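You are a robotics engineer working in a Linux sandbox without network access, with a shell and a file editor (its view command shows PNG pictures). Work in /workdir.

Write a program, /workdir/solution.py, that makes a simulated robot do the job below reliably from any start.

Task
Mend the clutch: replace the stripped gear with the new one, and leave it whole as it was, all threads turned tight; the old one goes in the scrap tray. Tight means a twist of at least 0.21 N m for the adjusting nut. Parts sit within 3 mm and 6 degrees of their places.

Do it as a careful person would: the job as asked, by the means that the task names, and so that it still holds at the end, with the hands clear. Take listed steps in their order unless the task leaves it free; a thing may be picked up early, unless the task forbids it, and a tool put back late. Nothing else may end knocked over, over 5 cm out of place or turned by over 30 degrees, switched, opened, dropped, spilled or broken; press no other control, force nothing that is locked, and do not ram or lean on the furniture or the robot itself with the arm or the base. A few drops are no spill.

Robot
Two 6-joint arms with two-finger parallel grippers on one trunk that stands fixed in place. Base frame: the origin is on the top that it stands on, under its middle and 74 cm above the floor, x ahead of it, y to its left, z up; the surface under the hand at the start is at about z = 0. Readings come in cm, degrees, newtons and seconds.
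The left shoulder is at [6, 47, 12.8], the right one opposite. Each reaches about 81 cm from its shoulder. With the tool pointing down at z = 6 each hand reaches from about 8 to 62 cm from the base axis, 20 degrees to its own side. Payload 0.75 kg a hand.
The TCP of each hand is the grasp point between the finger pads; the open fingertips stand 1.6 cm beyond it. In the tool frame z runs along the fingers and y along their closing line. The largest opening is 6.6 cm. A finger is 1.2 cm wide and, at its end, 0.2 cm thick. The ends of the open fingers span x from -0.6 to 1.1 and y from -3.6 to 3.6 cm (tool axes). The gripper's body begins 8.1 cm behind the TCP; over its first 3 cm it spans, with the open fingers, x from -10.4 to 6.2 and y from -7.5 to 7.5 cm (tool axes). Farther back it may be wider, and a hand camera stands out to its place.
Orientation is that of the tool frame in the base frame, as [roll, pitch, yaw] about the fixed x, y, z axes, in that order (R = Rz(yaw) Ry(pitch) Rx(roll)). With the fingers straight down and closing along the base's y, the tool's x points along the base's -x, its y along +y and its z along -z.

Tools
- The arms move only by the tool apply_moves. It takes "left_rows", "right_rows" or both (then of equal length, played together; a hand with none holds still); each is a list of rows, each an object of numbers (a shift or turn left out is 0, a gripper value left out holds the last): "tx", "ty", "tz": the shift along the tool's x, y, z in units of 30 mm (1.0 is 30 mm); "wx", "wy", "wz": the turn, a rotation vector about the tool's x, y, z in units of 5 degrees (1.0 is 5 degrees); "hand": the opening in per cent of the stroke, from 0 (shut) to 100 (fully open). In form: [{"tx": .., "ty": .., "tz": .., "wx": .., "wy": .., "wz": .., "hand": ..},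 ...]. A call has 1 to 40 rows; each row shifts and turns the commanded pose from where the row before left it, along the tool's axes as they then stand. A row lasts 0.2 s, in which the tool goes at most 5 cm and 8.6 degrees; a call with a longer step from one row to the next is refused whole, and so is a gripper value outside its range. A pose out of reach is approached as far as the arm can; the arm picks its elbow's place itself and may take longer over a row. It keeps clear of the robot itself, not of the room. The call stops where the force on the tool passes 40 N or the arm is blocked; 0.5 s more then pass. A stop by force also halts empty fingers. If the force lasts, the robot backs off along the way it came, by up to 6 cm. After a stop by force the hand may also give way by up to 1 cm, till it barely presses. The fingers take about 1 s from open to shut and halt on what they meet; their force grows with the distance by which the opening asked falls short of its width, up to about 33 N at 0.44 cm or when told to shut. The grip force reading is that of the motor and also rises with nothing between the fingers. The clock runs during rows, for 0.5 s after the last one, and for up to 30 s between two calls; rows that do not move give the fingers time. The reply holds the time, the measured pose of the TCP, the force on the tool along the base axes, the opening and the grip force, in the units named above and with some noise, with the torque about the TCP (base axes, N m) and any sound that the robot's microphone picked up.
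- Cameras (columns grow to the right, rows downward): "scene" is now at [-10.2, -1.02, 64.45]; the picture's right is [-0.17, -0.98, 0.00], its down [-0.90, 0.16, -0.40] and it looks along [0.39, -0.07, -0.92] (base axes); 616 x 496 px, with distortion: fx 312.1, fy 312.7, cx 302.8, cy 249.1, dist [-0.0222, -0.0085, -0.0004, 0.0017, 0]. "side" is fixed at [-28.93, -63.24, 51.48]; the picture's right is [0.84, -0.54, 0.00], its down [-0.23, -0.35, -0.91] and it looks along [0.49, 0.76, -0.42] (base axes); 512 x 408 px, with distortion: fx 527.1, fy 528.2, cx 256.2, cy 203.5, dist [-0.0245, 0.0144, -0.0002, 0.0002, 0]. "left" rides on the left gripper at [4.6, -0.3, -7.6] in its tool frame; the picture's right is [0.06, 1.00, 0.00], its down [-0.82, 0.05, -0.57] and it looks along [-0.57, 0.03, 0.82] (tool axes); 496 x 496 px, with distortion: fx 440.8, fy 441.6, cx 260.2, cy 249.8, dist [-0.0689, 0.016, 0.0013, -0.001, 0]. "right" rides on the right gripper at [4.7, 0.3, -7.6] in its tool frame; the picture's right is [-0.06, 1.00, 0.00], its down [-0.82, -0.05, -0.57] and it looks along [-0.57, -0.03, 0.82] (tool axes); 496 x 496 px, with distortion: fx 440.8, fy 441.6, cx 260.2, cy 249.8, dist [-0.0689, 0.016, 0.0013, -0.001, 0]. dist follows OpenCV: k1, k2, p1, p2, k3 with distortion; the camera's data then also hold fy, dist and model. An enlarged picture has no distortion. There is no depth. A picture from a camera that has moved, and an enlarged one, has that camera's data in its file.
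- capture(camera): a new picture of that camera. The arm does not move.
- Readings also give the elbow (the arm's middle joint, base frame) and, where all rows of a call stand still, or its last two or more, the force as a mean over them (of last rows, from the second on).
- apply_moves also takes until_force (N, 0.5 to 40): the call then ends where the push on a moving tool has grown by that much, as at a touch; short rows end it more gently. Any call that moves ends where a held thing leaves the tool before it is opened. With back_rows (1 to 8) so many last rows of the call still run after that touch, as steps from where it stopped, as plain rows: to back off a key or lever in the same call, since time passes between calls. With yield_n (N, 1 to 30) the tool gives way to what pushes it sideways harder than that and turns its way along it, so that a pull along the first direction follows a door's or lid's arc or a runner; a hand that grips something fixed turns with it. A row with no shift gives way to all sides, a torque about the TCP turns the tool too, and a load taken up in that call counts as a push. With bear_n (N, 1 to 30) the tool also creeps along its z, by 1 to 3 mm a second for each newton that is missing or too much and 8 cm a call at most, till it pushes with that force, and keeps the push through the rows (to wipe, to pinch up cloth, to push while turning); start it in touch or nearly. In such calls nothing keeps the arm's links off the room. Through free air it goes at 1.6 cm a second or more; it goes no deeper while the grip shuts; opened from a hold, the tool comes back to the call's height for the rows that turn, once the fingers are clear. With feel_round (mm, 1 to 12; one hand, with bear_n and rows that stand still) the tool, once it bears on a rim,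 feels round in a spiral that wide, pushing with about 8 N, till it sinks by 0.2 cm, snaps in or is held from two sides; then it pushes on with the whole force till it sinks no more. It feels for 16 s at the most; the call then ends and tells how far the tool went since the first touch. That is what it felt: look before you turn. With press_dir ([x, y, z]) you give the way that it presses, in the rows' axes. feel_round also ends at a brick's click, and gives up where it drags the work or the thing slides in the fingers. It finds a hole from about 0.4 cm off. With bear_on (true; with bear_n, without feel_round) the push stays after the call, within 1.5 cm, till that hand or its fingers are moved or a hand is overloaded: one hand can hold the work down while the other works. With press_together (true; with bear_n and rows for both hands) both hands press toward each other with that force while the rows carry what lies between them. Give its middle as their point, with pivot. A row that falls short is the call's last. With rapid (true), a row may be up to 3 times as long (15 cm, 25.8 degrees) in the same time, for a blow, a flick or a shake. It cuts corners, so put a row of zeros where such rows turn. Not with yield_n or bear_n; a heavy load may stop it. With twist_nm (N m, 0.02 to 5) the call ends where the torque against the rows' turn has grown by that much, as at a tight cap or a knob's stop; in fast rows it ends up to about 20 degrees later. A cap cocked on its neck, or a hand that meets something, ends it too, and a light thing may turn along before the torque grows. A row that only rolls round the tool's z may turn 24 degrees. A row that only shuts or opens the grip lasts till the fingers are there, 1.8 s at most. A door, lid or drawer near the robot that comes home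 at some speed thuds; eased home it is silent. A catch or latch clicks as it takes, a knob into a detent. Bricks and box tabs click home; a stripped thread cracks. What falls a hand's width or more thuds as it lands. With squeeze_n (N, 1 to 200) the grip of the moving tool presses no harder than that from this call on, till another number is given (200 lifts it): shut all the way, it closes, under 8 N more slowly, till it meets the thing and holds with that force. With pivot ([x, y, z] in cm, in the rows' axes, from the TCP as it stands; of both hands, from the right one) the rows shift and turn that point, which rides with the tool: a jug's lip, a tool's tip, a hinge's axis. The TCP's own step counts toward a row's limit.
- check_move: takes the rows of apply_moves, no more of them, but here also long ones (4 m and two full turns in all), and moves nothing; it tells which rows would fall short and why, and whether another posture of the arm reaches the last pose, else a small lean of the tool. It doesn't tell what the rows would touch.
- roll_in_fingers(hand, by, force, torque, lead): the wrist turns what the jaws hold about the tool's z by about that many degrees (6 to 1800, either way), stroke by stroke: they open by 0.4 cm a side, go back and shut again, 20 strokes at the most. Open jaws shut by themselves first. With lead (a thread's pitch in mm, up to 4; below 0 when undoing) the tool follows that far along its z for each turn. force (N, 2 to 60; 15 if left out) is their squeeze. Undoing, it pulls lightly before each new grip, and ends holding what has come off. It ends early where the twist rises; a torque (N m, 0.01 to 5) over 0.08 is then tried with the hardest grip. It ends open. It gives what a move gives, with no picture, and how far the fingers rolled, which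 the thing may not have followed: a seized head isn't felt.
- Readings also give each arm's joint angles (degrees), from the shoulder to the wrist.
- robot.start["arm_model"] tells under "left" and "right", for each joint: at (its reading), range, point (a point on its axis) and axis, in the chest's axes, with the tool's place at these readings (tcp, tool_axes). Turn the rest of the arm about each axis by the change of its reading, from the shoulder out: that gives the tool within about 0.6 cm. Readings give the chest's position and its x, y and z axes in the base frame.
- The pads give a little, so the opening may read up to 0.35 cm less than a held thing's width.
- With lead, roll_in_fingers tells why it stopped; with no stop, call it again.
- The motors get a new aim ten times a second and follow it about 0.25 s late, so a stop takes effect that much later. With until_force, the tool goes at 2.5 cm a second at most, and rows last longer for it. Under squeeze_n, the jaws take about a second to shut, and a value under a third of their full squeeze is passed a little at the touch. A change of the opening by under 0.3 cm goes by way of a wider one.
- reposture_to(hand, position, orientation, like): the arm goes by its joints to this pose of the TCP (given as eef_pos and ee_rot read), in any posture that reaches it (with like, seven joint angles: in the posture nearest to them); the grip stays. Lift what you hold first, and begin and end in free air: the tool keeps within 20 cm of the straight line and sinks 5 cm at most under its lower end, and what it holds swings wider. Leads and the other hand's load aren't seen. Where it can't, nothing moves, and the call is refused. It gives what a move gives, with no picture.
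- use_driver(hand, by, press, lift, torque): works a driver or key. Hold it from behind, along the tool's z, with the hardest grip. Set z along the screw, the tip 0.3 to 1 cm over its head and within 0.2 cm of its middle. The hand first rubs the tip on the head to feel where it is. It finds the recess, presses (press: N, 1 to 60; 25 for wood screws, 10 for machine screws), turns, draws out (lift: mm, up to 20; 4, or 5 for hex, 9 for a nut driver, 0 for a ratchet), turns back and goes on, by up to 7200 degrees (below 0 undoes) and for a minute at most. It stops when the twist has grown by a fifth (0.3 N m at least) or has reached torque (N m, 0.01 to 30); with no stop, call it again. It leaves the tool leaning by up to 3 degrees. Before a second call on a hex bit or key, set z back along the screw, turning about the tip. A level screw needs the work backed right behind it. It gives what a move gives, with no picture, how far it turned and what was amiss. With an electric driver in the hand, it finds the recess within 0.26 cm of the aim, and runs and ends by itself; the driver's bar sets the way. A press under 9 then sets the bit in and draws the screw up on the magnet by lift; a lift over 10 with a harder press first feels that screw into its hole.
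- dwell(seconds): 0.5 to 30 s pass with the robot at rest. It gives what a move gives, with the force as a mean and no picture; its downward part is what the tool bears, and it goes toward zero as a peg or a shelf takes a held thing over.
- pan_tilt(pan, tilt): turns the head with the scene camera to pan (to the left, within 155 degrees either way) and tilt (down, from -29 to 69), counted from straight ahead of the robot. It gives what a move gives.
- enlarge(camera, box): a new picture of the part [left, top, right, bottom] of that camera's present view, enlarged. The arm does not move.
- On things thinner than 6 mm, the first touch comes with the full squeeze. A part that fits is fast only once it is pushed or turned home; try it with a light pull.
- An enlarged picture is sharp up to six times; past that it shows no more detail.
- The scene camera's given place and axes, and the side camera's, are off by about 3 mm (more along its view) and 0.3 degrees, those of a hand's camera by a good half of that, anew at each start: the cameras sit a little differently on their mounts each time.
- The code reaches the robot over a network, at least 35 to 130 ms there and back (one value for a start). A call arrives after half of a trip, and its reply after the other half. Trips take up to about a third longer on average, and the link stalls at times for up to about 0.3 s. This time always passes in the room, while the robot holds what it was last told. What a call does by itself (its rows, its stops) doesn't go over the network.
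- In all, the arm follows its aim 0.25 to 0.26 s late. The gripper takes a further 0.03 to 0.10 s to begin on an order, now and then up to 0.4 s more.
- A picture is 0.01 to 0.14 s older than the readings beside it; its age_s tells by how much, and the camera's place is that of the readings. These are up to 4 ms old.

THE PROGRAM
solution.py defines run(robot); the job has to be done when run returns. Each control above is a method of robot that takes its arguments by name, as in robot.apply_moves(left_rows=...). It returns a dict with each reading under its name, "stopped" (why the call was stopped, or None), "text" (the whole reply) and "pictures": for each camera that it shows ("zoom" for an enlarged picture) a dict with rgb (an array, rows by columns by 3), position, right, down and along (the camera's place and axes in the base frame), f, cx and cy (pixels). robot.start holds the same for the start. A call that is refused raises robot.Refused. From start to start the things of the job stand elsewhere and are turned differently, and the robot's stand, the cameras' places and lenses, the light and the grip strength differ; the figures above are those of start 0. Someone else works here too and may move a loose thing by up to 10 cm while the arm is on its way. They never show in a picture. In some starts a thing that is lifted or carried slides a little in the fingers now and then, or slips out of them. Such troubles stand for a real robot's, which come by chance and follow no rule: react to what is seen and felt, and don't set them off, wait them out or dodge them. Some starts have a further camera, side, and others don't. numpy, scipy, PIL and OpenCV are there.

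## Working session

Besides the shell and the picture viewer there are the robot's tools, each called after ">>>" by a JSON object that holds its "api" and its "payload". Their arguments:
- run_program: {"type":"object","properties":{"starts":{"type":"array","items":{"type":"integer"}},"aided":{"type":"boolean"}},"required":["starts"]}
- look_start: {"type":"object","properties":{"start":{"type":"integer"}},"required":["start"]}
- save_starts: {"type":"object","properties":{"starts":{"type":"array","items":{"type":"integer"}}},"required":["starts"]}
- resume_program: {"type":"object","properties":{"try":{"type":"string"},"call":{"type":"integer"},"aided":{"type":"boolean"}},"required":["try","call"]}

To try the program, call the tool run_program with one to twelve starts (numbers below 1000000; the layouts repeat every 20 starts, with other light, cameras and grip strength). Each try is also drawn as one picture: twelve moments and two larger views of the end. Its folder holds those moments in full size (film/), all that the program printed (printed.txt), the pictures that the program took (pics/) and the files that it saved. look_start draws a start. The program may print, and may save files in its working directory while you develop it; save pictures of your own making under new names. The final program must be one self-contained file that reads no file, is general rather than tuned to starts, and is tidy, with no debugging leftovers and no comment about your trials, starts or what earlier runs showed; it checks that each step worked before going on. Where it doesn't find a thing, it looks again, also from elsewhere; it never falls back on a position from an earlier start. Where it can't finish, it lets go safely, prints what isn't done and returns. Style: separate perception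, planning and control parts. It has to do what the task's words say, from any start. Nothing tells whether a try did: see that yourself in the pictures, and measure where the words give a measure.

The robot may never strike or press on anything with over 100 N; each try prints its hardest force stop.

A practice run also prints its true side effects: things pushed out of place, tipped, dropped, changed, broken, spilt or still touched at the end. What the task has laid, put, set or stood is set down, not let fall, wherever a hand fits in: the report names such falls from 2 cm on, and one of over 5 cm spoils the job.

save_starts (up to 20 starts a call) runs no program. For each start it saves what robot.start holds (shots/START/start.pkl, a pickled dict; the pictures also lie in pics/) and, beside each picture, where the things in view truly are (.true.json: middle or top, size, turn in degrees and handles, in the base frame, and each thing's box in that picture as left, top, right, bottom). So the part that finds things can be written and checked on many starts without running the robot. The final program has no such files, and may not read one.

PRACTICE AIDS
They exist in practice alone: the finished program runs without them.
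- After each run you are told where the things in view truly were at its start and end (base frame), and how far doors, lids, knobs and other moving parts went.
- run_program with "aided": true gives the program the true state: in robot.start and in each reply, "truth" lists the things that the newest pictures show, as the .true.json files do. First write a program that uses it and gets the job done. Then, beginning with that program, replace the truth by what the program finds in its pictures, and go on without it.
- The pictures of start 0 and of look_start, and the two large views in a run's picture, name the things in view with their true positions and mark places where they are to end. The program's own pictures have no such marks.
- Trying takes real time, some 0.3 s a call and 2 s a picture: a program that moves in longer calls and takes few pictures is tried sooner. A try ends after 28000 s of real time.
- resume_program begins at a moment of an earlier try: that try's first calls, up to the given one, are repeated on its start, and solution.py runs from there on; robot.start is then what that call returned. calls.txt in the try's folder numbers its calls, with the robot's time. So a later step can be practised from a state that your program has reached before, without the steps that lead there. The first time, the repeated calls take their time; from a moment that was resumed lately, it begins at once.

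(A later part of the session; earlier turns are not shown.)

```bash
cd /workdir && sed -n 1180,1750p solution.py
```

```text
    fitter = right if left.posture(over_shaft) is None else left
    return fitter, min(left, right, key=lambda arm: length(arm.shoulder - site.tray.p))


def plan_overview(arm, site, yaw, height, back):
    """A tool pose to see the whole stand from."""
    R = pointing_down(yaw)
    above = Pose(site.stand.p + UP * height + R[:, 0] * back, R)
    return arm.stretched(above, site.stand.p + UP * HUB_TOP)


def detour(yaw, favoured=0):
    """The cost of turning the hand away from a favoured yaw."""
    return abs((yaw - favoured + 180) % 360 - 180) / 180


def plan_look(arm, site, part, place, favoured):
    """A tool pose from which the hand camera has a close, free view of a place; or None."""
    options, solids = [], site.obstacles(part)
    for yaw in YAWS:
        for height in (6, 10, 15):
            R = pointing_down(yaw)
            tool = Pose(place + UP * height + R[:, 0] * (0.45 * height - 1), R)
            sight = np.linspace(place, tool.apply(arm.cal.given_mount.p), 20)
            hidden = sum(solid.distance(sight).min() < part.radius for solid in solids)
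            options.append((detour(yaw, favoured) + height / 8 + hidden, tool))
    return choose(arm, site, part, OPEN_WIDTH, options)


def plan_grasp(arm, site, part, pose, favoured):
    """A tool pose that takes the part as nearly along its axis as there is room for; or None."""
    grip, options = part.grip_at(pose), []
    for yaw in YAWS:
        wish = pointing_down(yaw)[:, 1]
        closing = unit(wish - pose.axis * (wish @ pose.axis))
        if abs(closing[2]) > 0.4 or closing @ wish < 0.9:
            continue
        square = np.stack([np.cross(pose.axis, closing), closing, -pose.axis], 1)
        askew = np.degrees(np.arctan2(-square[2, 0], -square[2, 2]))
        for lean in {np.clip(-askew, -50, 50), *range(-50, 51, 10)}:
            R = square @ turn([0, askew + lean, 0])
            pinch = pose.apply(UP * grip.z)
            corner = 0.3 * abs(R[2, 2]) + 0.5 * abs(R[2, 0])
            pinch[2] = max(pinch[2], part.lowest(pose) + 0.05 + corner)
            back = -R[:, 2]
            cost = (detour(yaw, favoured) + angle_between(back, UP) / 90
                    + angle_between(back, part.facing(pose, back).axis) / 15)
            options.append((cost, Pose(pinch - R @ (TIP - 0.3 * UP), R)))
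    return choose(arm, site, part, grip.width, options, site.way_off(pose))


def tool_for(R, held, place):
    """The tool pose nearest to R that stands the held part upright at a place."""
    R = swing(R @ held.axis, UP) @ R
    return Pose(place - R @ held.p, R)


def plan_release(arm, site, part, held, place, most_lean=25):
    """A tool pose that sets the held part on a place, as upright as the lean allows; or None."""
    options = []
    for yaw in YAWS:
        down = pointing_down(yaw)
        righting = turn_of(swing(down @ held.axis, UP))
        tool = Pose(np.zeros(3), turn(unit(righting) * min(length(righting), most_lean)) @ down)
        resting = tool @ held
        offset = place - np.r_[part.middle(resting)[:2], part.lowest(resting)]
        options.append((detour(yaw), tool.shifted(offset)))
    return choose(arm, site, part, arm.width, options, site.way_off(upright(place)))


# =============================================================================
# The job
# =============================================================================

PITCH = 0.125
THREAD_START = 11.85        # height of the nut's foot where its thread begins to grip
NUT_REACH = TIP_Z + 0.4     # height of the TCP over the nut's foot while turning it
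STROKE = 180
STROKE_LEAD = PITCH * STROKE / 360
TIGHT = 0.21

# Places to see the stand from, as (yaw, height, distance back from the shaft).
CALIBRATION_VIEWS = [(0, 20, 6), (80, 18, 9), (0, 17, 4), (20, 21, 7), (-20, 19, 5), (45, 19, 7),
                     (0, 21, 9), (0, 21, 3)]
CHECK_VIEWS = [(0, 16.5, 2.5), (-20, 16, 1), (20, 16, 1), (0, 20, 6)]

# The yaws favoured in one attempt after another, and the offsets tried at the shaft's tip.
SIDES = (0, 0, -60, 45, -120, 90, -30, 165, 20, -90, 120, 0)
PECKS = [(0, 0), (0, 0), (0.15, 0), (-0.15, 0), (0, 0.15), (0, -0.15), (0.15, 0.15),
         (-0.15, -0.15), (0.15, -0.15), (-0.15, 0.15), (0.3, 0), (-0.3, 0)]


class Job:
    """The repair.  One arm works at a time, while the other rests aside."""

    def __init__(self, robot):
        self.robot = robot
        self.left, self.right = Arm(robot, "left"), Arm(robot, "right")
        self.gains = white_balance(robot.start["pictures"]["scene"])
        self.site = None
        self.fitter = None      # the arm that turns the nut and fits the parts
        self.scrapper = None    # the arm that serves the tray
        self.arm = None         # the arm at work
        self.held = None        # the held part's pose in the tool frame
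        self.squint = 0.0       # the error, along the tool's x, with which the nut is seen
        self.yaw = 0            # the side from which parts are approached

    @property
    def holding(self):
        return self.arm is not None and self.arm.holding

    def arm_for(self, part):
        return self.scrapper if part is OLD_GEAR else self.fitter

    def both_arms(self, first):
        return first, self.left if first is self.right else self.right

    # ---- looking ------------------------------------------------------------

    def use(self, arm):
        """Clear the way for this arm, or with None for the scene camera."""
        if self.arm not in (None, arm):
            self.arm.rest()
        self.arm = arm

    def scene(self):
        return View(self.robot.capture(camera="scene")["pictures"]["scene"], self.gains)

    def zoom(self, box):
        return View(self.robot.enlarge(camera="scene", box=box)["pictures"]["zoom"], self.gains)

    def find(self, slab, needed=True):
        """Look for a large thing with the scene camera, turning the head if need be."""
        for pan in (None, 25, -25, 0):
            if pan is not None:
                self.robot.pan_tilt(pan=pan, tilt=62)
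            pose = find_slab(self.scene(), slab)
            if pose:
                return pose
        if needed:
            raise Setback(f"the {slab.name} is not to be seen")
        return None

    def survey(self):
        for arm in (self.left, self.right):
            arm.rest()
        self.site = Site(self.find(STAND), self.find(TRAY),
                         self.find(BOARD, needed=False), self.find(LEAFLET, needed=False))
        for arm in (self.right, self.left):
            self.use(arm)
            self.calibrate()
        self.fitter, self.scrapper = plan_roles(self.left, self.right, self.site)

    def look_at_stand(self, yaw, height, back):
        self.arm.travel(plan_overview(self.arm, self.site, yaw, height, back))
        return self.arm.look()

    def calibrate(self):
        """Learn where the hand truly is, from the stand's screws and the nut's bore."""
        arm, stand, seen = self.arm, self.site.stand, 0
        arm.cal.reset()
        for yaw, height, back in CALIBRATION_VIEWS:
            view = self.look_at_stand(yaw * arm.inward, height, back)
            offset = None if seen else see_mount_offset(view, arm.cal.given_mount, arm.width)
            if offset is not None:
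                arm.cal.set_mount_offset(offset)
                arm.place_view(view)
            bore_reach, screw_reach = (130, 50) if seen < 5 else (30, 10)
            marks = see_nut_bore(view, stand, bore_reach)
            if marks:
                bore, pixel = marks[0]
                marks += see_screws(view, stand, pixel - view.project(bore), screw_reach)
            if len(marks) > 1 and arm.cal.update(view, marks):
                seen += len(marks)
            if seen >= 13:
                return
        if seen < 8:
            raise Setback(f"the {arm.side} hand's camera does not make out the stand")

    def check_stand(self):
        """Measure anew where the stand is, as it is not fixed; gives the picture."""
        for _ in range(2):
            for yaw, height, back in CHECK_VIEWS:
                view = self.look_at_stand(yaw, height, back)
                stand = see_stand(view, self.site.stand)
                if stand:
                    self.site.stand = stand
                    return view
            self.arm.rest()
            self.site.stand = self.find(STAND)
        raise Setback("the hand camera does not make out the stand")

    def on_shaft(self, part):
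        """The part's pose if it is the uppermost on the shaft, else None."""
        self.use(self.arm_for(part))
        view = self.check_stand()
        pose = see_on_shaft(view, part, self.site.seat(part))
        return pose if pose and self.site.on_axis(pose) else None

    def sightings(self, part):
        """Places where a loose part may be, from more and more pictures."""
        site = self.site
        last = site.loose[part].p if part in site.loose else site.stand.p
        if part in site.loose:
            yield last
        self.use(None)
        whole, fits = self.scene(), []
        site.board = find_slab(whole, BOARD) or site.board
        site.tray = find_slab(whole, TRAY) or site.tray
        for middle in level_grid([23, 2, 0], (13, 26), 26).reshape(-1, 3):
            corners = whole.project(level_grid(middle, (17, 17), 34).reshape(-1, 3))
            box = np.clip([corners.min(0), corners.max(0)], 0, whole.size - 1).astype(int)
            if np.ptp(box, axis=0).min() > 30:
                view = self.zoom(box.ravel().tolist())
                fits.append(spot_loose(view, part, site.places_near(part, middle, 15)))
        fits.sort(key=lambda fit: -fit.score)
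        yield from (fit.pose.p for fit in fits[:3] if fit.score > 0.4)
        yield from site.on_ground(site.stand.apply([[7, 0, 0], [0, 8, 0], [-7, 0, 0], [5, -8, 0]]))
        yield from site.on_ground(last + 13 * circle(6))

    def near(self, part, place):
        """The part's pose if a hand brought over this place sees it lying there, else None."""
        site = self.site
        for arm in self.both_arms(self.arm_for(part)):
            self.use(arm)
            tool = plan_look(arm, site, part, place, self.yaw)
            if tool:
                arm.travel(tool)
                pose = see_loose(arm.look(), part, site.places_near(part, place, 8))
                above_table = pose and part.lowest(pose) > -0.6
                return pose if above_table and site.plausible(part, part.middle(pose)) else None
        return None

    def off_shaft(self, part):
        """The part's pose, seen from straight above, if it lies loose; else None."""
        for place in self.sightings(part):
            pose = self.near(part, place)
            if pose and length((pose.p - place)[:2]) > 2.5:
                pose = self.near(part, pose.p)
            if pose:
                return pose
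        return None

    def locate(self, part):
        """See just how the part lies, looking first where it was last."""
        site = self.site
        searches = [self.on_shaft, self.off_shaft]
        for search in searches if site.by_shaft(part) else searches[::-1]:
            pose = search(part)
            if pose:
                site.record(part, pose)
                return pose
        raise Setback("it is not to be found")

    def see_held(self, part):
        """Measure how the part sits in the fingers."""
        pose = see_part(self.arm.look(), part, self.arm.pose @ self.held)
        if pose:
            self.held = self.arm.pose.inverse() @ pose

    # ---- taking and putting -------------------------------------------------

    def approach(self, part, pose):
        """Bring an open hand just over the part; gives the grasp and the part's pose from there."""
        for arm in self.both_arms(self.arm):
            self.use(arm)
            grasp = plan_grasp(arm, self.site, part, pose, self.yaw)
            if grasp:
                break
        else:
            raise Setback("neither hand can get at it")
        clear = TIP_Z - part.lowest(grasp.inverse() @ pose)
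        arm.travel(grasp.backed(clear + 0.7))
        closer = see_part(arm.look(), part, pose)
        if closer is None or length(closer.p - pose.p) > 1.0:
            raise Setback("it is no longer where it was")
        grasp = Pose(closer.p, swing(pose.axis, closer.axis)) @ grasp.shifted(-pose.p)
        arm.open(opening_for(part.grip_at(pose).width))
        arm.settle(grasp.backed(clear + 0.4), 0.12, 0.4)
        return grasp, closer

    def grasp(self, part, pose):
        """Close a hand on the part."""
        grasp, pose = self.approach(part, pose)
        arm = self.arm
        arm.glide(grasp, step=0.5, free=False)
        if (grasp.inverse() @ arm.pose).p[2] < -0.85 \
                or length(arm.settle(grasp, 0.12, 0.07, free=False, tries=5)) > 0.35:
            raise Setback("the fingers did not get round it")
        self.held = part.facing(arm.pose.inverse() @ pose, -UP)
        self.held.p[1] = 0
        arm.shut(part.grip_at(pose).width)

    def take(self, part):
        """Pick the part up from wherever it is, unless it is in the hand already."""
        if self.holding:
            return
        pose = self.locate(part)
        if part is NUT and part in self.site.stack and pose.p[2] < THREAD_START + 0.2:
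            self.unscrew(pose.p[2])
        else:
            self.grasp(part, pose)
        self.arm.holding = True
        self.site.record(part, None)
        if self.site.on_axis(pose):
            self.slide(part, OFF_SHAFT)
        else:
            self.arm.glide(self.arm.pose.shifted(UP * 1.5), step=0.5, free=False)

    def is_askew(self):
        return angle_between(self.held.axis, -UP) > 22

    def foot(self):
        return (self.arm.pose @ self.held).p

    def slide(self, part, z):
        """Move the held part along the shaft, in short legs; let go of it if it sticks."""
        legs = int(abs(z - self.foot()[2]) / 1.8) + 1
        start = self.arm.pose
        for rise in np.linspace(0, z - self.foot()[2], legs + 1)[1:]:
            self.arm.glide(start.shifted(UP * rise), step=0.4, free=False)
            if (start.p[2] + rise - self.arm.pose.p[2]) * np.sign(rise) > 1.1:
                self.let_go(part)
                raise Setback("it sticks on the shaft")

    def let_go(self, part):
        """Open the fingers and draw them back."""
        arm = self.arm
        if arm.holding:
            self.site.record(part, arm.pose @ self.held)
        arm.open(opening_for(arm.width))
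        if arm.trace([arm.pose.backed(3.5)], 5.0)[-1] is not None:
            arm.glide(arm.pose.backed(2.5), step=0.8, free=False)
        arm.open()

    def set_down(self, part, place, most_lean=25):
        """Put the held part down at a place; False if something is in the way."""
        arm = self.arm
        for last_look in (False, True):
            if last_look:
                self.see_held(part)
            tool = plan_release(arm, self.site, part, self.held, place, most_lean)
            if tool is None:
                return False
            arm.travel(tool.shifted(UP * 1.5))
        arm.glide(tool.shifted(-UP * 0.15), step=0.35, free=False)
        if arm.pose.p[2] > tool.p[2] + 0.6:
            arm.glide(tool.shifted(UP * 3), step=0.8, free=False)
            return False
        self.let_go(part)
        return True

    def park(self, part):
        """Put the held part aside, within reach of the arm that is to take it next."""
        shoulders = [self.arm.shoulder, self.arm_for(part).shoulder]
        self.see_held(part)
        spots = list(self.site.free_spots(part, shoulders, 5.0 if self.is_askew() else 1.7))
        for lean in (60, 50, 40, 20, 0):
            if any(self.set_down(part, spot, lean) for spot in spots):
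                return
        raise Trouble(f"there is nowhere to put the {part.name}")

    def scrap(self, part):
        """Lay the held part in the tray, which may be moved meanwhile."""
        arm, site = self.arm, self.site
        self.see_held(part)
        for _ in range(5):
            place = site.tray.p + UP * TRAY_FLOOR
            tool = plan_release(arm, site, part, self.held, place)
            if tool is None or self.is_askew():
                break
            arm.travel(tool.shifted(UP * 5))
            site.tray = self.find(TRAY)
            if length((site.tray.p - place)[:2]) < 0.8 and self.set_down(part, place):
                return
        self.park(part)
        raise Setback("it could not be brought to the tray")

    def thread_on(self, part):
        """Bring the held part's bore over the shaft's tip and dip it; tells whether it went on."""
        arm, site = self.arm, self.site
        self.check_stand()
        self.see_held(part)
        tip = site.stand.p + UP * SHAFT_TOP
        tool = plan_release(arm, site, part, self.held, site.seat(part))
        if tool is None:
            return False
        arm.travel(tool_for(tool.R, self.held, tip + UP * 1.2))
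        for x, y in PECKS:
            self.see_held(part)
            arm.settle(tool_for(tool.R, self.held, tip + [x, y, 0.4]), 0.04, 0.12, self.held.p)
            arm.nudge(UP * (SHAFT_TOP - 0.7 - self.foot()[2]), self.held.p, free=False)
            if self.foot()[2] < SHAFT_TOP - 0.22:
                return True
            arm.nudge(UP * 0.6, self.held.p, free=False)
        return False

    def mount(self, part):
        """Put the held part onto the shaft and lower it to its seat."""
        if self.arm is not self.fitter or self.is_askew() or not self.thread_on(part):
            self.park(part)
            raise Setback("it has to be gripped anew")
        seat = THREAD_START if part is NUT else self.site.seat(part)[2]
        if part is not NUT:
            self.slide(part, seat - 0.15)
        self.let_go(part)
        pose = self.locate(part)
        if not self.site.on_axis(pose) or pose.p[2] > seat + 0.3:
            raise Setback("it does not sit in its place")

    # ---- the nut ------------------------------------------------------------

    def stroke_axes(self, end):
        """The tool's axes at the clockwise (-1) or anticlockwise (1) end of a stroke."""
        return pointing_down(20 * self.arm.inward + end * STROKE / 2)

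    def see_nut(self, z, end):
        """Turn the open fingers to one end of a stroke, and look for the nut at height z."""
        arm = self.arm
        arm.open(opening_for(NUT.grip.width))
        arm.roll(turn_of(arm.pose.R @ self.stroke_axes(0).T)[2] - end * STROKE / 2)
        nut = see_part(arm.look(), NUT, upright(self.site.stand.p + UP * z))
        if nut is None:
            raise Setback("it is not on the shaft")
        return nut

    def reach_nut(self, z):
        """Put the fingers round the nut.  Looks from opposite sides show the camera's squint."""
        self.use(self.fitter)
        self.arm.travel(Pose(self.site.stand.p + UP * (z + NUT_REACH), pointing_down(0)))
        first, second = self.see_nut(z, -1), self.see_nut(z, 1)
        self.squint = np.clip((second.p - first.p) @ self.arm.pose.R[:, 0] / 2, -0.25, 0.25)

    def grip_nut(self, z, end):
        """Close on the nut with the wrist's axis on its own; gives the nut's height."""
        arm, site, axes = self.arm, self.site, self.stroke_axes(end)
        nut = self.see_nut(z, end).shifted(-self.squint * axes[:, 0])
        site.stand = site.stand.shifted((nut.p - site.stand.p) * [1, 1, 0])
        arm.settle(Pose(nut.p + UP * NUT_REACH, axes), 0.05, 0.12, point=UP * TIP_Z)
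        arm.shut(NUT.grip.width)
        self.held = arm.pose.inverse() @ nut
        return nut.p[2]

    def unscrew(self, z):
        """Turn the nut up from about height z until it is off its thread; it stays in the fingers.

        It is off when both the turns made and the height seen say so, or when it lifts.
        """
        at_least = max(z - 0.3, self.site.seat(NUT)[2])
        self.reach_nut(z)
        for _ in range(24):
            z = min(self.grip_nut(z, -1) + STROKE_LEAD, THREAD_START)
            stopped = self.arm.roll(-STROKE, rate=15)
            at_least += 0 if stopped else STROKE_LEAD
            undone = at_least > THREAD_START + 0.1 and z > THREAD_START - 0.3
            if undone or self.foot()[2] > THREAD_START + 0.25:
                return
        raise Setback("it has not come off its thread")

    def wring(self, drag):
        """Turn the seated nut on by degrees; gives the greatest twist beyond the wrist's drag."""
        twists = [0.0]
        while self.arm.roll_room() > 5 and len(twists) < 16 and twists[-1] < TIGHT + 0.11:
            self.arm.roll(3)
            twists.append(self.arm.twist() - drag)
        return np.mean(sorted(twists)[-2:])

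    def tighten(self):
        """Run the nut down onto the spring, and turn it tight."""
        z, seat = THREAD_START, self.site.seat(NUT)[2]
        self.reach_nut(z)
        arm, drags, binds = self.arm, [0.05], 0
        for _ in range(26):
            z = max(self.grip_nut(z, 1) - STROKE_LEAD, seat)
            arm.nudge(-UP * 0.15, free=False)
            stopped = arm.roll(STROKE, rate=10, twist_nm=0.12)
            if not stopped:
                drags.append(arm.twist())
            elif z > seat + 0.3:
                binds += 1
                if binds > 3:
                    raise Setback("it binds on its thread")
            elif self.wring(max(np.median(drags), 0)) > TIGHT + 0.04:
                self.let_go(NUT)
                return
        raise Setback("it does not come tight")

    # ---- the steps ----------------------------------------------------------

    def prepare(self, part):
        self.survey()
        self.locate(part)

    def take_off(self, part):
        self.take(part)
        self.park(part)
        self.locate(part)

    def discard(self, part):
        self.take(part)
        self.scrap(part)
        if not self.is_scrapped(part):
            raise Setback("it does not lie in the tray")

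    def is_scrapped(self, part):
        pose = self.locate(part)
        self.use(None)
        self.site.tray = self.find(TRAY)
        return self.site.in_tray(pose)

    def review(self, part):
        if self.holding or not self.is_scrapped(part):
            self.discard(part)

    def fit(self, part):
        self.take(part)
        self.mount(part)

    def fasten(self, part):
        self.fit(part)
        self.tighten()
        if abs(self.locate(part).p[2] - self.site.seat(part)[2]) > 0.3:
            raise Trouble("the nut does not sit at its former height")

    def back_off(self, part):
        """After a setback, open the fingers unless they still hold the part."""
        arm = self.arm
        if arm:
            arm.wait()
            if not arm.holding or arm.width < EMPTY_WIDTH:
                self.let_go(part)

    def persist(self, step, part):
        """Do a step, beginning it again, from another side, after each setback."""
        for attempt, self.yaw in enumerate(SIDES):
            try:
                if attempt:
                    self.back_off(part)
                return step(part)
            except Setback as setback:
                print(f"{part.name}: {setback}")
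        self.back_off(part)
        raise Trouble(f"too many setbacks with the {part.name}")

    def withdraw(self, part):
        """Put down what is held and move the hands clear."""
        if self.holding:
            self.park(part)
        self.use(None)


def run(robot):
    job = Job(robot)
    steps = [("find", job.prepare, NEW_GEAR)]
    steps += [("take off", job.take_off, part) for part in (NUT, SPRING, PLATE, DISC)]
    steps += [("scrap", job.discard, OLD_GEAR)]
    steps += [("fit", job.fit, part) for part in (NEW_GEAR, DISC, PLATE, SPRING)]
    steps += [("fit and tighten", job.fasten, NUT), ("check on", job.review, OLD_GEAR)]
    for number, (_, step, part) in enumerate(steps):
        try:
            job.persist(step, part)
        except (Trouble, robot.Refused) as trouble:
            left_over = [f"{verb} the {thing.name}" for verb, _, thing in steps[number:]]
            print(f"Stopped: {trouble}. Not done: {', '.join(left_over)}.")
            break
    else:
        print("The clutch is mended, its nut is tight and the stripped gear is in the tray.")
    try:
        job.withdraw(part)
    except (Trouble, robot.Refused) as trouble:
        print(f"The hands could not be moved clear: {trouble}.")
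```

>>> {"api": "run_program", "payload": {"starts": [200,201,202,203,204,205,206,207,208,209,210,211]}}

```text
start 200: the program ran to its end; ended at 1112 s after 586 calls; force stops 0; side effects: none; picture: runs/040_start200/film.png
truly, at the start (base frame, cm): new gear middle [23.1, 5.1, 0.7], turned -68.0 degrees; friction disc middle [14.5, 7.0, 7.6], turned -90.0 degrees; pressure plate middle [14.5, 7.0, 8.5], turned -90.0 degrees; clutch spring middle [14.5, 7.0, 10.1], turned -90.0 degrees; adjusting nut middle [14.5, 7.0, 11.8], turned -90.0 degrees; stripped gear middle [14.5, 7.0, 6.7], turned -90.0 degrees; scrap tray top [18.7, -18.3, 0.4], turned -112.0 degrees; clutch leaflet middle [40.0, 8.9, 13.3], turned -89.0 degrees; peg board middle [18.8, 29.9, 1.1], turned -93.0 degrees; scrap tray middle [18.7, -18.3, 1.4], turned -112.0 degrees; gearbox stand middle [14.5, 7.0, 6.1], turned -90.0 degrees
truly, at the end (base frame, cm): new gear middle [14.8, 7.3, 6.7], turned -67.0 degrees; friction disc middle [14.8, 7.2, 7.6], turned -89.0 degrees; pressure plate middle [14.8, 7.2, 8.5], turned -88.0 degrees; clutch spring middle [14.8, 7.2, 10.1], turned -88.0 degrees; adjusting nut middle [14.8, 7.3, 11.8], turned 149.0 degrees; stripped gear middle [18.3, -18.2, 1.1], turned -88.0 degrees; scrap tray top [18.7, -18.3, 0.4], turned -112.0 degrees; peg board middle [18.8, 29.9, 1.1], turned -93.0 degrees; scrap tray middle [18.7, -18.3, 1.4], turned -112.0 degrees; clutch leaflet middle [40.0, 8.9, 13.3], turned -89.0 degrees
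The clutch is mended, its nut is tight and the stripped gear is in the tray.

start 201: the program ran to its end; ended at 1175 s after 635 calls; force stops 0; side effects: none; picture: runs/040_start201/film.png
truly, at the start (base frame, cm): new gear middle [24.0, 22.2, 2.4], turned -90.0 degrees; friction disc middle [19.5, -3.0, 7.6], turned -90.0 degrees; pressure plate middle [19.5, -3.0, 8.5], turned -90.0 degrees; clutch spring middle [19.5, -3.0, 10.1], turned -90.0 degrees; adjusting nut middle [19.5, -3.0, 11.8], turned -90.0 degrees; stripped gear middle [19.5, -3.0, 6.7], turned -90.0 degrees; scrap tray top [15.7, -25.7, 0.4], turned -71.0 degrees; clutch leaflet middle [47.3, -4.4, 13.3], turned -90.0 degrees; gearbox stand middle [19.5, -3.0, 6.1], turned -90.0 degrees; peg board middle [19.5, 18.0, 1.1], turned -90.0 degrees; scrap tray middle [15.7, -25.7, 1.4], turned -71.0 degrees
truly, at the end (base frame, cm): new gear middle [19.5, -3.1, 6.7], turned -91.0 degrees; friction disc middle [19.5, -3.1, 7.6], turned -132.0 degrees; pressure plate middle [19.5, -3.1, 8.5], turned -90.0 degrees; clutch spring middle [19.6, -3.1, 10.1], turned -91.0 degrees; adjusting nut middle [19.6, -3.0, 11.8], turned -34.0 degrees; stripped gear middle [15.0, -25.6, 1.1], turned -90.0 degrees; scrap tray top [15.7, -25.7, 0.4], turned -71.0 degrees; scrap tray middle [15.7, -25.7, 1.4], turned -71.0 degrees; peg board middle [19.5, 18.0, 1.1], turned -90.0 degrees
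friction disc: it slipped out of the fingers
The clutch is mended, its nut is tight and the stripped gear is in the tray.

start 202: the program ran to its end; ended at 29 s after 13 calls; force stops 0; side effects: none; picture: runs/040_start202/film.png
truly, at the start (base frame, cm): new gear middle [18.4, 13.0, 2.1], turned -120.0 degrees; friction disc middle [14.5, 7.0, 7.6], turned -90.0 degrees; pressure plate middle [14.5, 7.0, 8.5], turned -90.0 degrees; clutch spring middle [14.5, 7.0, 10.1], turned -90.0 degrees; adjusting nut middle [14.5, 7.0, 11.8], turned -90.0 degrees; stripped gear middle [14.5, 7.0, 6.7], turned -90.0 degrees; scrap tray top [14.1, -14.8, 0.4], turned -120.0 degrees; clutch leaflet middle [39.5, -1.2, 13.3], turned -86.0 degrees; gearbox stand middle [14.5, 7.0, 6.1], turned -90.0 degrees; peg board middle [14.9, 29.9, 1.1], turned -87.0 degrees; scrap tray middle [14.1, -14.8, 1.4], turned -120.0 degrees
truly, at the end (base frame, cm): new gear middle [18.4, 13.0, 2.1], turned -120.0 degrees; friction disc middle [14.5, 7.0, 7.6], turned -90.0 degrees; pressure plate middle [14.5, 7.0, 8.5], turned -90.0 degrees; clutch spring middle [14.5, 7.0, 10.1], turned -90.0 degrees; adjusting nut middle [14.5, 7.0, 11.8], turned -90.0 degrees; stripped gear middle [14.5, 7.0, 6.7], turned -90.0 degrees; scrap tray top [14.1, -14.8, 0.4], turned -120.0 degrees; clutch leaflet middle [39.5, -1.2, 13.3], turned -86.0 degrees; peg board middle [14.9, 29.9, 1.1], turned -87.0 degrees; scrap tray middle [14.1, -14.8, 1.4], turned -120.0 degrees; gearbox stand middle [14.5, 7.0, 6.1], turned -90.0 degrees
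new gear: stopped in row 31 (right hand): the arm was blocked
new gear: the right hand cannot reach [ 34. -44.  24.]
new gear: the right hand cannot reach [ 34. -44.  24.]
new gear: the right hand cannot reach [ 34. -44.  24.]
new gear: the right hand cannot reach [ 34. -44.  24.]
new gear: the right hand cannot reach [ 34. -44.  24.]
new gear: the right hand cannot reach [ 34. -44.  24.]
new gear: the right hand cannot reach [ 34. -44.  24.]
new gear: the right hand cannot reach [ 34. -44.  24.]
new gear: the right hand cannot reach [ 34. -44.  24.]
new gear: the right hand cannot reach [ 34. -44.  24.]
new gear: the right hand cannot reach [ 34. -44.  24.]
Stopped: too many setbacks with the new gear. Not done: find the new gear, take off the adjusting nut, take off the spring, take off the pressure plate, take off the friction disc, scrap the stripped gear, fit the new gear, fit the friction disc, fit the pressure plate, fit the spring, fit and tighten the adjusting nut, check on the stripped gear.

start 203: the program ran to its end; ended at 1179 s after 646 calls; force stops 0; side effects: none; picture: runs/040_start203/film.png
truly, at the start (base frame, cm): new gear middle [19.0, 22.2, 2.4], turned -90.0 degrees; friction disc middle [14.5, -3.0, 7.6], turned -90.0 degrees; pressure plate middle [14.5, -3.0, 8.5], turned -90.0 degrees; clutch spring middle [14.5, -3.0, 10.1], turned -90.0 degrees; adjusting nut middle [14.5, -3.0, 11.8], turned -90.0 degrees; stripped gear middle [14.5, -3.0, 6.7], turned -90.0 degrees; scrap tray top [12.8, -26.8, 0.4], turned -94.0 degrees; clutch leaflet middle [40.5, 4.8, 13.3], turned -88.0 degrees; gearbox stand middle [14.5, -3.0, 6.1], turned -90.0 degrees; peg board middle [14.5, 18.0, 1.1], turned -90.0 degrees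; scrap tray middle [12.8, -26.8, 1.4], turned -94.0 degrees
truly, at the end (base frame, cm): new gear middle [14.5, -3.1, 6.7], turned -90.0 degrees; friction disc middle [14.5, -3.1, 7.6], turned -88.0 degrees; pressure plate middle [14.5, -3.1, 8.5], turned -91.0 degrees; clutch spring middle [14.5, -3.1, 10.1], turned -90.0 degrees; adjusting nut middle [14.5, -3.0, 11.8], turned 147.0 degrees; stripped gear middle [12.1, -26.4, 1.1], turned -90.0 degrees; scrap tray top [12.8, -26.8, 0.4], turned -94.0 degrees; scrap tray middle [12.8, -26.8, 1.4], turned -94.0 degrees; peg board middle [14.5, 18.0, 1.1], turned -90.0 degrees; clutch leaflet middle [40.5, 4.8, 13.3], turned -88.0 degrees
The clutch is mended, its nut is tight and the stripped gear is in the tray.

start 204: the program ran to its end; ended at 1116 s after 619 calls; force stops 0; side effects: none; picture: runs/040_start204/film.png
truly, at the start (base frame, cm): new gear middle [24.0, 27.2, 2.4], turned -90.0 degrees; friction disc middle [19.5, 2.0, 7.6], turned -90.0 degrees; pressure plate middle [19.5, 2.0, 8.5], turned -90.0 degrees; clutch spring middle [19.5, 2.0, 10.1], turned -90.0 degrees; adjusting nut middle [19.5, 2.0, 11.8], turned -90.0 degrees; stripped gear middle [19.5, 2.0, 6.7], turned -90.0 degrees; scrap tray top [18.2, -22.3, 0.4], turned -105.0 degrees; clutch leaflet middle [44.4, 4.5, 13.3], turned -82.0 degrees; peg board middle [19.5, 23.0, 1.1], turned -90.0 degrees; gearbox stand middle [19.5, 2.0, 6.1], turned -90.0 degrees; scrap tray middle [18.2, -22.3, 1.4], turned -105.0 degrees
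truly, at the end (base frame, cm): new gear middle [19.6, 2.5, 6.7], turned -91.0 degrees; friction disc middle [19.7, 2.5, 7.6], turned -89.0 degrees; pressure plate middle [19.6, 2.5, 8.5], turned -89.0 degrees; clutch spring middle [19.5, 2.6, 10.1], turned -89.0 degrees; adjusting nut middle [19.6, 2.6, 11.8], turned 44.0 degrees; stripped gear middle [17.8, -22.0, 1.1], turned -87.0 degrees; scrap tray top [18.2, -22.3, 0.4], turned -105.0 degrees; peg board middle [19.5, 23.0, 1.1], turned -90.0 degrees; scrap tray middle [18.2, -22.3, 1.4], turned -105.0 degrees; clutch leaflet middle [44.4, 4.5, 13.3], turned -82.0 degrees
The clutch is mended, its nut is tight and the stripped gear is in the tray.

start 205: the program ran to its end; ended at 1126 s after 599 calls; force stops 0; side effects: none; picture: runs/040_start205/film.png
truly, at the start (base frame, cm): new gear middle [24.0, 27.2, 2.4], turned -90.0 degrees; friction disc middle [19.5, 2.0, 7.6], turned -90.0 degrees; pressure plate middle [19.5, 2.0, 8.5], turned -90.0 degrees; clutch spring middle [19.5, 2.0, 10.1], turned -90.0 degrees; adjusting nut middle [19.5, 2.0, 11.8], turned -90.0 degrees; stripped gear middle [19.5, 2.0, 6.7], turned -90.0 degrees; scrap tray top [15.5, -23.3, 0.4], turned -74.0 degrees; clutch leaflet middle [44.7, 3.0, 13.3], turned -88.0 degrees; peg board middle [19.5, 23.0, 1.1], turned -90.0 degrees; gearbox stand middle [19.5, 2.0, 6.1], turned -90.0 degrees; scrap tray middle [15.5, -23.3, 1.4], turned -74.0 degrees
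truly, at the end (base frame, cm): new gear middle [20.2, 2.9, 6.7], turned -90.0 degrees; friction disc middle [20.2, 2.9, 7.6], turned -82.0 degrees; pressure plate middle [20.2, 2.8, 8.5], turned -83.0 degrees; clutch spring middle [20.2, 2.8, 10.1], turned -83.0 degrees; adjusting nut middle [20.2, 2.9, 11.8], turned 94.0 degrees; stripped gear middle [16.3, -23.0, 1.1], turned -81.0 degrees; scrap tray top [15.6, -23.3, 0.4], turned -74.0 degrees; peg board middle [19.5, 23.0, 1.1], turned -90.0 degrees; scrap tray middle [15.6, -23.3, 1.4], turned -74.0 degrees
The clutch is mended, its nut is tight and the stripped gear is in the tray.

start 206: the program ran to its end; ended at 1115 s after 609 calls; force stops 0; side effects: none; picture: runs/040_start206/film.png
truly, at the start (base frame, cm): new gear middle [21.7, 9.9, 1.2], turned 121.0 degrees; friction disc middle [14.5, 7.0, 7.6], turned -90.0 degrees; pressure plate middle [14.5, 7.0, 8.5], turned -90.0 degrees; clutch spring middle [14.5, 7.0, 10.1], turned -90.0 degrees; adjusting nut middle [14.5, 7.0, 11.8], turned -90.0 degrees; stripped gear middle [14.5, 7.0, 6.7], turned -90.0 degrees; scrap tray top [12.0, -12.9, 0.4], turned -66.0 degrees; clutch leaflet middle [41.8, 4.0, 13.3], turned -89.0 degrees; gearbox stand middle [14.5, 7.0, 6.1], turned -90.0 degrees; scrap tray middle [12.0, -12.9, 1.4], turned -66.0 degrees; peg board middle [15.3, 29.3, 1.1], turned -75.0 degrees
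truly, at the end (base frame, cm): new gear middle [14.5, 7.0, 6.7], turned 166.0 degrees; friction disc middle [14.5, 7.0, 7.6], turned -106.0 degrees; pressure plate middle [14.5, 6.9, 8.5], turned -91.0 degrees; clutch spring middle [14.6, 7.0, 10.1], turned -91.0 degrees; adjusting nut middle [14.5, 7.0, 11.8], turned 164.0 degrees; stripped gear middle [11.4, -12.9, 1.1], turned -90.0 degrees; scrap tray top [12.0, -12.9, 0.4], turned -66.0 degrees; peg board middle [15.3, 29.3, 1.1], turned -75.0 degrees; clutch leaflet middle [41.8, 4.0, 13.3], turned -89.0 degrees; scrap tray middle [12.0, -12.9, 1.4], turned -66.0 degrees
The clutch is mended, its nut is tight and the stripped gear is in the tray.

start 207: the program ran to its end; ended at 1132 s after 619 calls; force stops 0; side effects: none; picture: runs/040_start207/film.png
truly, at the start (base frame, cm): new gear middle [24.0, 27.2, 2.4], turned -90.0 degrees; friction disc middle [19.5, 2.0, 7.6], turned -90.0 degrees; pressure plate middle [19.5, 2.0, 8.5], turned -90.0 degrees; clutch spring middle [19.5, 2.0, 10.1], turned -90.0 degrees; adjusting nut middle [19.5, 2.0, 11.8], turned -90.0 degrees; stripped gear middle [19.5, 2.0, 6.7], turned -90.0 degrees; scrap tray top [22.7, -23.0, 0.4], turned -86.0 degrees; clutch leaflet middle [45.6, -1.9, 13.3], turned -90.0 degrees; scrap tray middle [22.7, -23.0, 1.4], turned -86.0 degrees; peg board middle [19.5, 23.0, 1.1], turned -90.0 degrees; gearbox stand middle [19.5, 2.0, 6.1], turned -90.0 degrees
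truly, at the end (base frame, cm): new gear middle [19.5, 1.9, 6.7], turned -90.0 degrees; friction disc middle [19.5, 1.9, 7.6], turned -90.0 degrees; pressure plate middle [19.6, 1.9, 8.5], turned -90.0 degrees; clutch spring middle [19.5, 1.9, 10.1], turned -92.0 degrees; adjusting nut middle [19.5, 1.9, 11.8], turned 162.0 degrees; stripped gear middle [21.6, -25.6, 1.1], turned -90.0 degrees; scrap tray top [22.7, -23.0, 0.4], turned -86.0 degrees; scrap tray middle [22.7, -23.0, 1.4], turned -86.0 degrees; peg board middle [19.5, 23.0, 1.1], turned -90.0 degrees
The clutch is mended, its nut is tight and the stripped gear is in the tray.

start 208: the program ran to its end; ended at 1144 s after 606 calls; force stops 0; side effects: none; picture: runs/040_start208/film.png
truly, at the start (base frame, cm): new gear middle [24.0, 27.2, 2.4], turned -90.0 degrees; friction disc middle [19.5, 2.0, 7.6], turned -90.0 degrees; pressure plate middle [19.5, 2.0, 8.5], turned -90.0 degrees; clutch spring middle [19.5, 2.0, 10.1], turned -90.0 degrees; adjusting nut middle [19.5, 2.0, 11.8], turned -90.0 degrees; stripped gear middle [19.5, 2.0, 6.7], turned -90.0 degrees; scrap tray top [22.7, -21.5, 0.4], turned -65.0 degrees; clutch leaflet middle [45.1, -1.9, 13.3], turned -86.0 degrees; peg board middle [19.5, 23.0, 1.1], turned -90.0 degrees; scrap tray middle [22.7, -21.5, 1.4], turned -65.0 degrees; gearbox stand middle [19.5, 2.0, 6.1], turned -90.0 degrees
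truly, at the end (base frame, cm): new gear middle [19.4, 2.1, 6.7], turned -91.0 degrees; friction disc middle [19.4, 2.1, 7.6], turned -165.0 degrees; pressure plate middle [19.4, 2.0, 8.5], turned -91.0 degrees; clutch spring middle [19.5, 2.2, 10.1], turned -93.0 degrees; adjusting nut middle [19.4, 2.1, 11.8], turned -16.0 degrees; stripped gear middle [23.1, -21.2, 1.1], turned -91.0 degrees; scrap tray top [22.7, -21.5, 0.4], turned -65.0 degrees; peg board middle [19.5, 23.0, 1.1], turned -90.0 degrees; scrap tray middle [22.7, -21.5, 1.4], turned -65.0 degrees
The clutch is mended, its nut is tight and the stripped gear is in the tray.

start 209: the program ran to its end; ended at 1122 s after 586 calls; force stops 0; side effects: none; picture: runs/040_start209/film.png
truly, at the start (base frame, cm): new gear middle [17.9, 13.9, 2.1], turned -64.0 degrees; friction disc middle [14.5, 7.0, 7.6], turned -90.0 degrees; pressure plate middle [14.5, 7.0, 8.5], turned -90.0 degrees; clutch spring middle [14.5, 7.0, 10.1], turned -90.0 degrees; adjusting nut middle [14.5, 7.0, 11.8], turned -90.0 degrees; stripped gear middle [14.5, 7.0, 6.7], turned -90.0 degrees; scrap tray top [13.1, -11.2, 0.4], turned -101.0 degrees; clutch leaflet middle [39.9, 6.0, 13.3], turned -88.0 degrees; peg board middle [18.0, 28.8, 1.1], turned -87.0 degrees; gearbox stand middle [14.5, 7.0, 6.1], turned -90.0 degrees
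truly, at the end (base frame, cm): new gear middle [14.4, 7.1, 6.7], turned -96.0 degrees; friction disc middle [14.4, 7.1, 7.6], turned 13.0 degrees; pressure plate middle [14.4, 7.1, 8.5], turned -91.0 degrees; clutch spring middle [14.4, 7.1, 10.1], turned -91.0 degrees; adjusting nut middle [14.4, 7.1, 11.8], turned -53.0 degrees; stripped gear middle [12.8, -11.2, 1.1], turned -90.0 degrees; scrap tray top [13.1, -11.2, 0.4], turned -101.0 degrees; peg board middle [18.0, 28.8, 1.1], turned -87.0 degrees; clutch leaflet middle [39.9, 6.0, 13.3], turned -88.0 degrees
The clutch is mended, its nut is tight and the stripped gear is in the tray.

start 210: the program ran to its end; ended at 1132 s after 611 calls; force stops 0; side effects: none; picture: runs/040_start210/film.png
truly, at the start (base frame, cm): new gear middle [19.0, 22.2, 2.4], turned -90.0 degrees; friction disc middle [14.5, -3.0, 7.6], turned -90.0 degrees; pressure plate middle [14.5, -3.0, 8.5], turned -90.0 degrees; clutch spring middle [14.5, -3.0, 10.1], turned -90.0 degrees; adjusting nut middle [14.5, -3.0, 11.8], turned -90.0 degrees; stripped gear middle [14.5, -3.0, 6.7], turned -90.0 degrees; scrap tray top [13.1, -24.9, 0.4], turned -70.0 degrees; clutch leaflet middle [40.8, -1.4, 13.3], turned -87.0 degrees; scrap tray middle [13.1, -24.9, 1.4], turned -70.0 degrees; peg board middle [14.5, 18.0, 1.1], turned -90.0 degrees; gearbox stand middle [14.5, -3.0, 6.1], turned -90.0 degrees
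truly, at the end (base frame, cm): new gear middle [14.5, -3.0, 6.7], turned -90.0 degrees; friction disc middle [14.5, -3.0, 7.6], turned -89.0 degrees; pressure plate middle [14.5, -3.0, 8.5], turned -91.0 degrees; clutch spring middle [14.6, -3.1, 10.1], turned -91.0 degrees; adjusting nut middle [14.5, -3.0, 11.8], turned 147.0 degrees; stripped gear middle [12.5, -24.3, 1.1], turned -91.0 degrees; scrap tray top [13.1, -24.9, 0.4], turned -70.0 degrees; scrap tray middle [13.1, -24.9, 1.4], turned -70.0 degrees; peg board middle [14.5, 18.0, 1.1], turned -90.0 degrees
The clutch is mended, its nut is tight and the stripped gear is in the tray.

start 211: the program ran to its end; ended at 1136 s after 621 calls; force stops 0; side effects: none; picture: runs/040_start211/film.png
truly, at the start (base frame, cm): new gear middle [19.0, 27.2, 2.4], turned -90.0 degrees; friction disc middle [14.5, 2.0, 7.6], turned -90.0 degrees; pressure plate middle [14.5, 2.0, 8.5], turned -90.0 degrees; clutch spring middle [14.5, 2.0, 10.1], turned -90.0 degrees; adjusting nut middle [14.5, 2.0, 11.8], turned -90.0 degrees; stripped gear middle [14.5, 2.0, 6.7], turned -90.0 degrees; scrap tray top [10.6, -21.6, 0.4], turned -69.0 degrees; clutch leaflet middle [39.6, -5.9, 13.3], turned -94.0 degrees; gearbox stand middle [14.5, 2.0, 6.1], turned -90.0 degrees; peg board middle [14.5, 23.0, 1.1], turned -90.0 degrees; scrap tray middle [10.6, -21.6, 1.4], turned -69.0 degrees
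truly, at the end (base frame, cm): new gear middle [14.5, 2.0, 6.7], turned -90.0 degrees; friction disc middle [14.5, 2.0, 7.6], turned -102.0 degrees; pressure plate middle [14.5, 2.0, 8.5], turned -100.0 degrees; clutch spring middle [14.5, 1.9, 10.1], turned -116.0 degrees; adjusting nut middle [14.5, 2.0, 11.8], turned -109.0 degrees; stripped gear middle [11.1, -21.6, 1.1], turned -97.0 degrees; scrap tray top [10.6, -21.6, 0.4], turned -69.0 degrees; peg board middle [14.5, 23.0, 1.1], turned -90.0 degrees; scrap tray middle [10.6, -21.6, 1.4], turned -69.0 degrees; clutch leaflet middle [39.6, -5.9, 13.3], turned -94.0 degrees
The clutch is mended, its nut is tight and the stripped gear is in the tray.
```

```bash
cd /workdir; ls runs/040_start202 runs/040_start202/*/; cat runs/040_start202/calls.txt | cut -c1-600; cat runs/040_start207/calls.txt | tail -20 | cut -c1-200
```

```text
runs/040_start202:
calls.txt
film
film.png
pics
printed.txt
solution.py

runs/040_start202/film/:
00_0s.png
01_0s.png
02_12s.png
03_12s.png
04_12s.png
05_18s.png
06_18s.png
07_24s.png
08_24s.png
09_24s.png
10_29s.png
11_29s.png

runs/040_start202/pics/:
000_left.json
000_left.png
000_right.json
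000_right.png
000_scene.json
000_scene.png
000_side.json
000_side.png
1 4.8 s apply_moves
2 12.3 s apply_moves
3 13.7 s apply_moves
4 15.2 s apply_moves
5 16.6 s apply_moves
6 18.2 s apply_moves
7 19.7 s apply_moves
8 21.2 s apply_moves
9 22.6 s apply_moves
10 24.1 s apply_moves
11 25.6 s apply_moves
12 27.1 s apply_moves
13 28.6 s apply_moves
600 1085.8 s apply_moves
601 1087.2 s apply_moves
602 1088.6 s apply_moves
603 1089.5 s apply_moves
604 1091.0 s apply_moves
605 1092.4 s apply_moves
606 1093.4 s apply_moves
607 1096.0 s apply_moves
608 1097.2 s apply_moves
609 1099.4 s apply_moves
610 1099.5 s capture
611 1107.7 s apply_moves
612 1108.4 s check_move
613 1115.1 s apply_moves
614 1115.2 s capture
615 1117.3 s check_move
616 1123.7 s apply_moves
617 1123.8 s capture
618 1131.7 s apply_moves
619 1131.8 s capture
```

View /workdir/runs/040_start202/film.png

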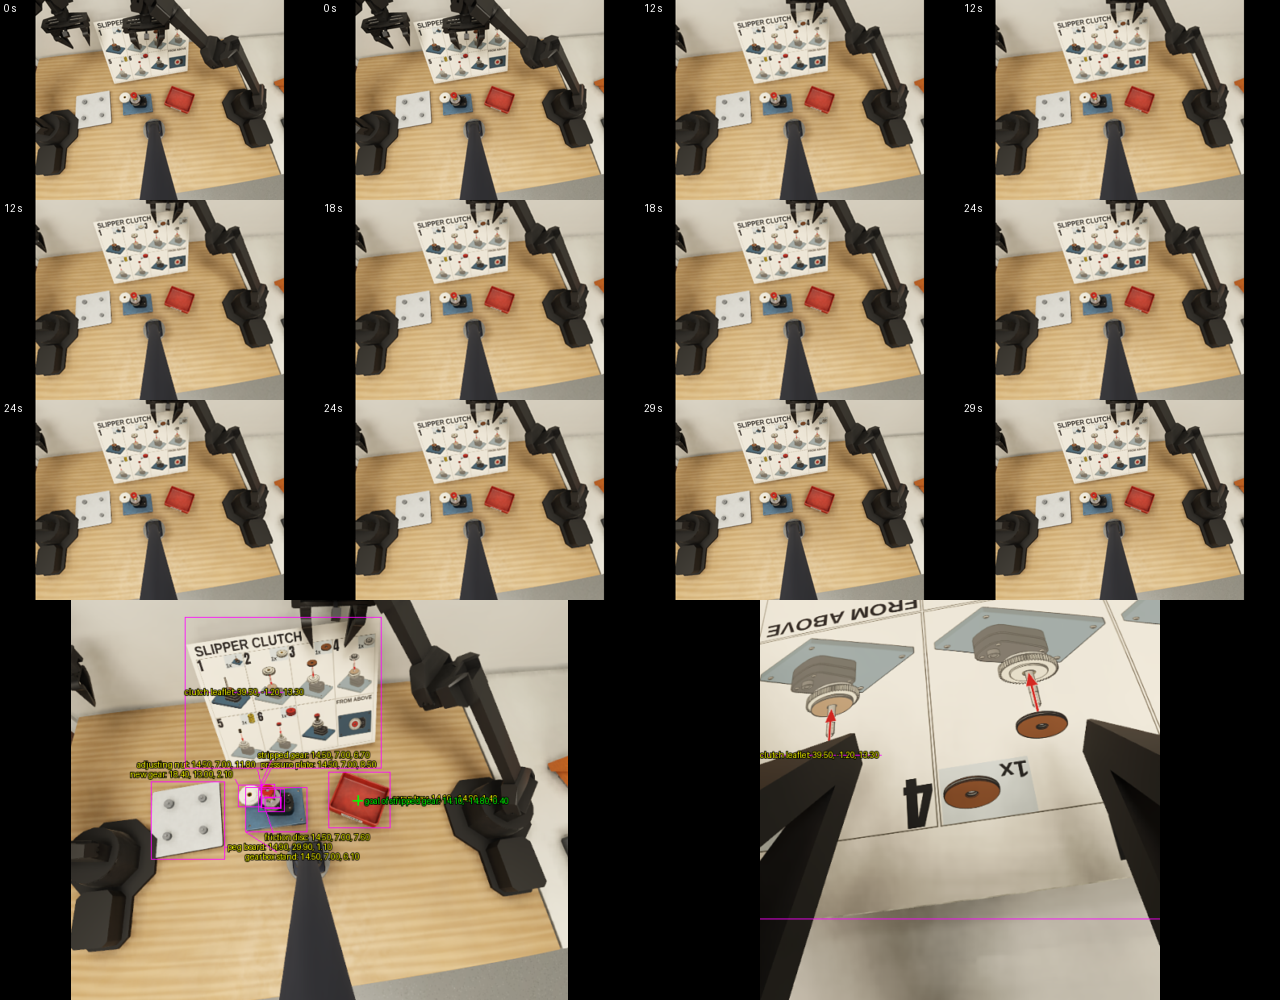

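>>> {"api": "save_starts", "payload": {"starts": [202]}}

```text
shots/202: start.pkl, pics/000_scene.true.json, pics/000_right.true.json, pics/000_left.true.json, pics/000_side.true.json
```

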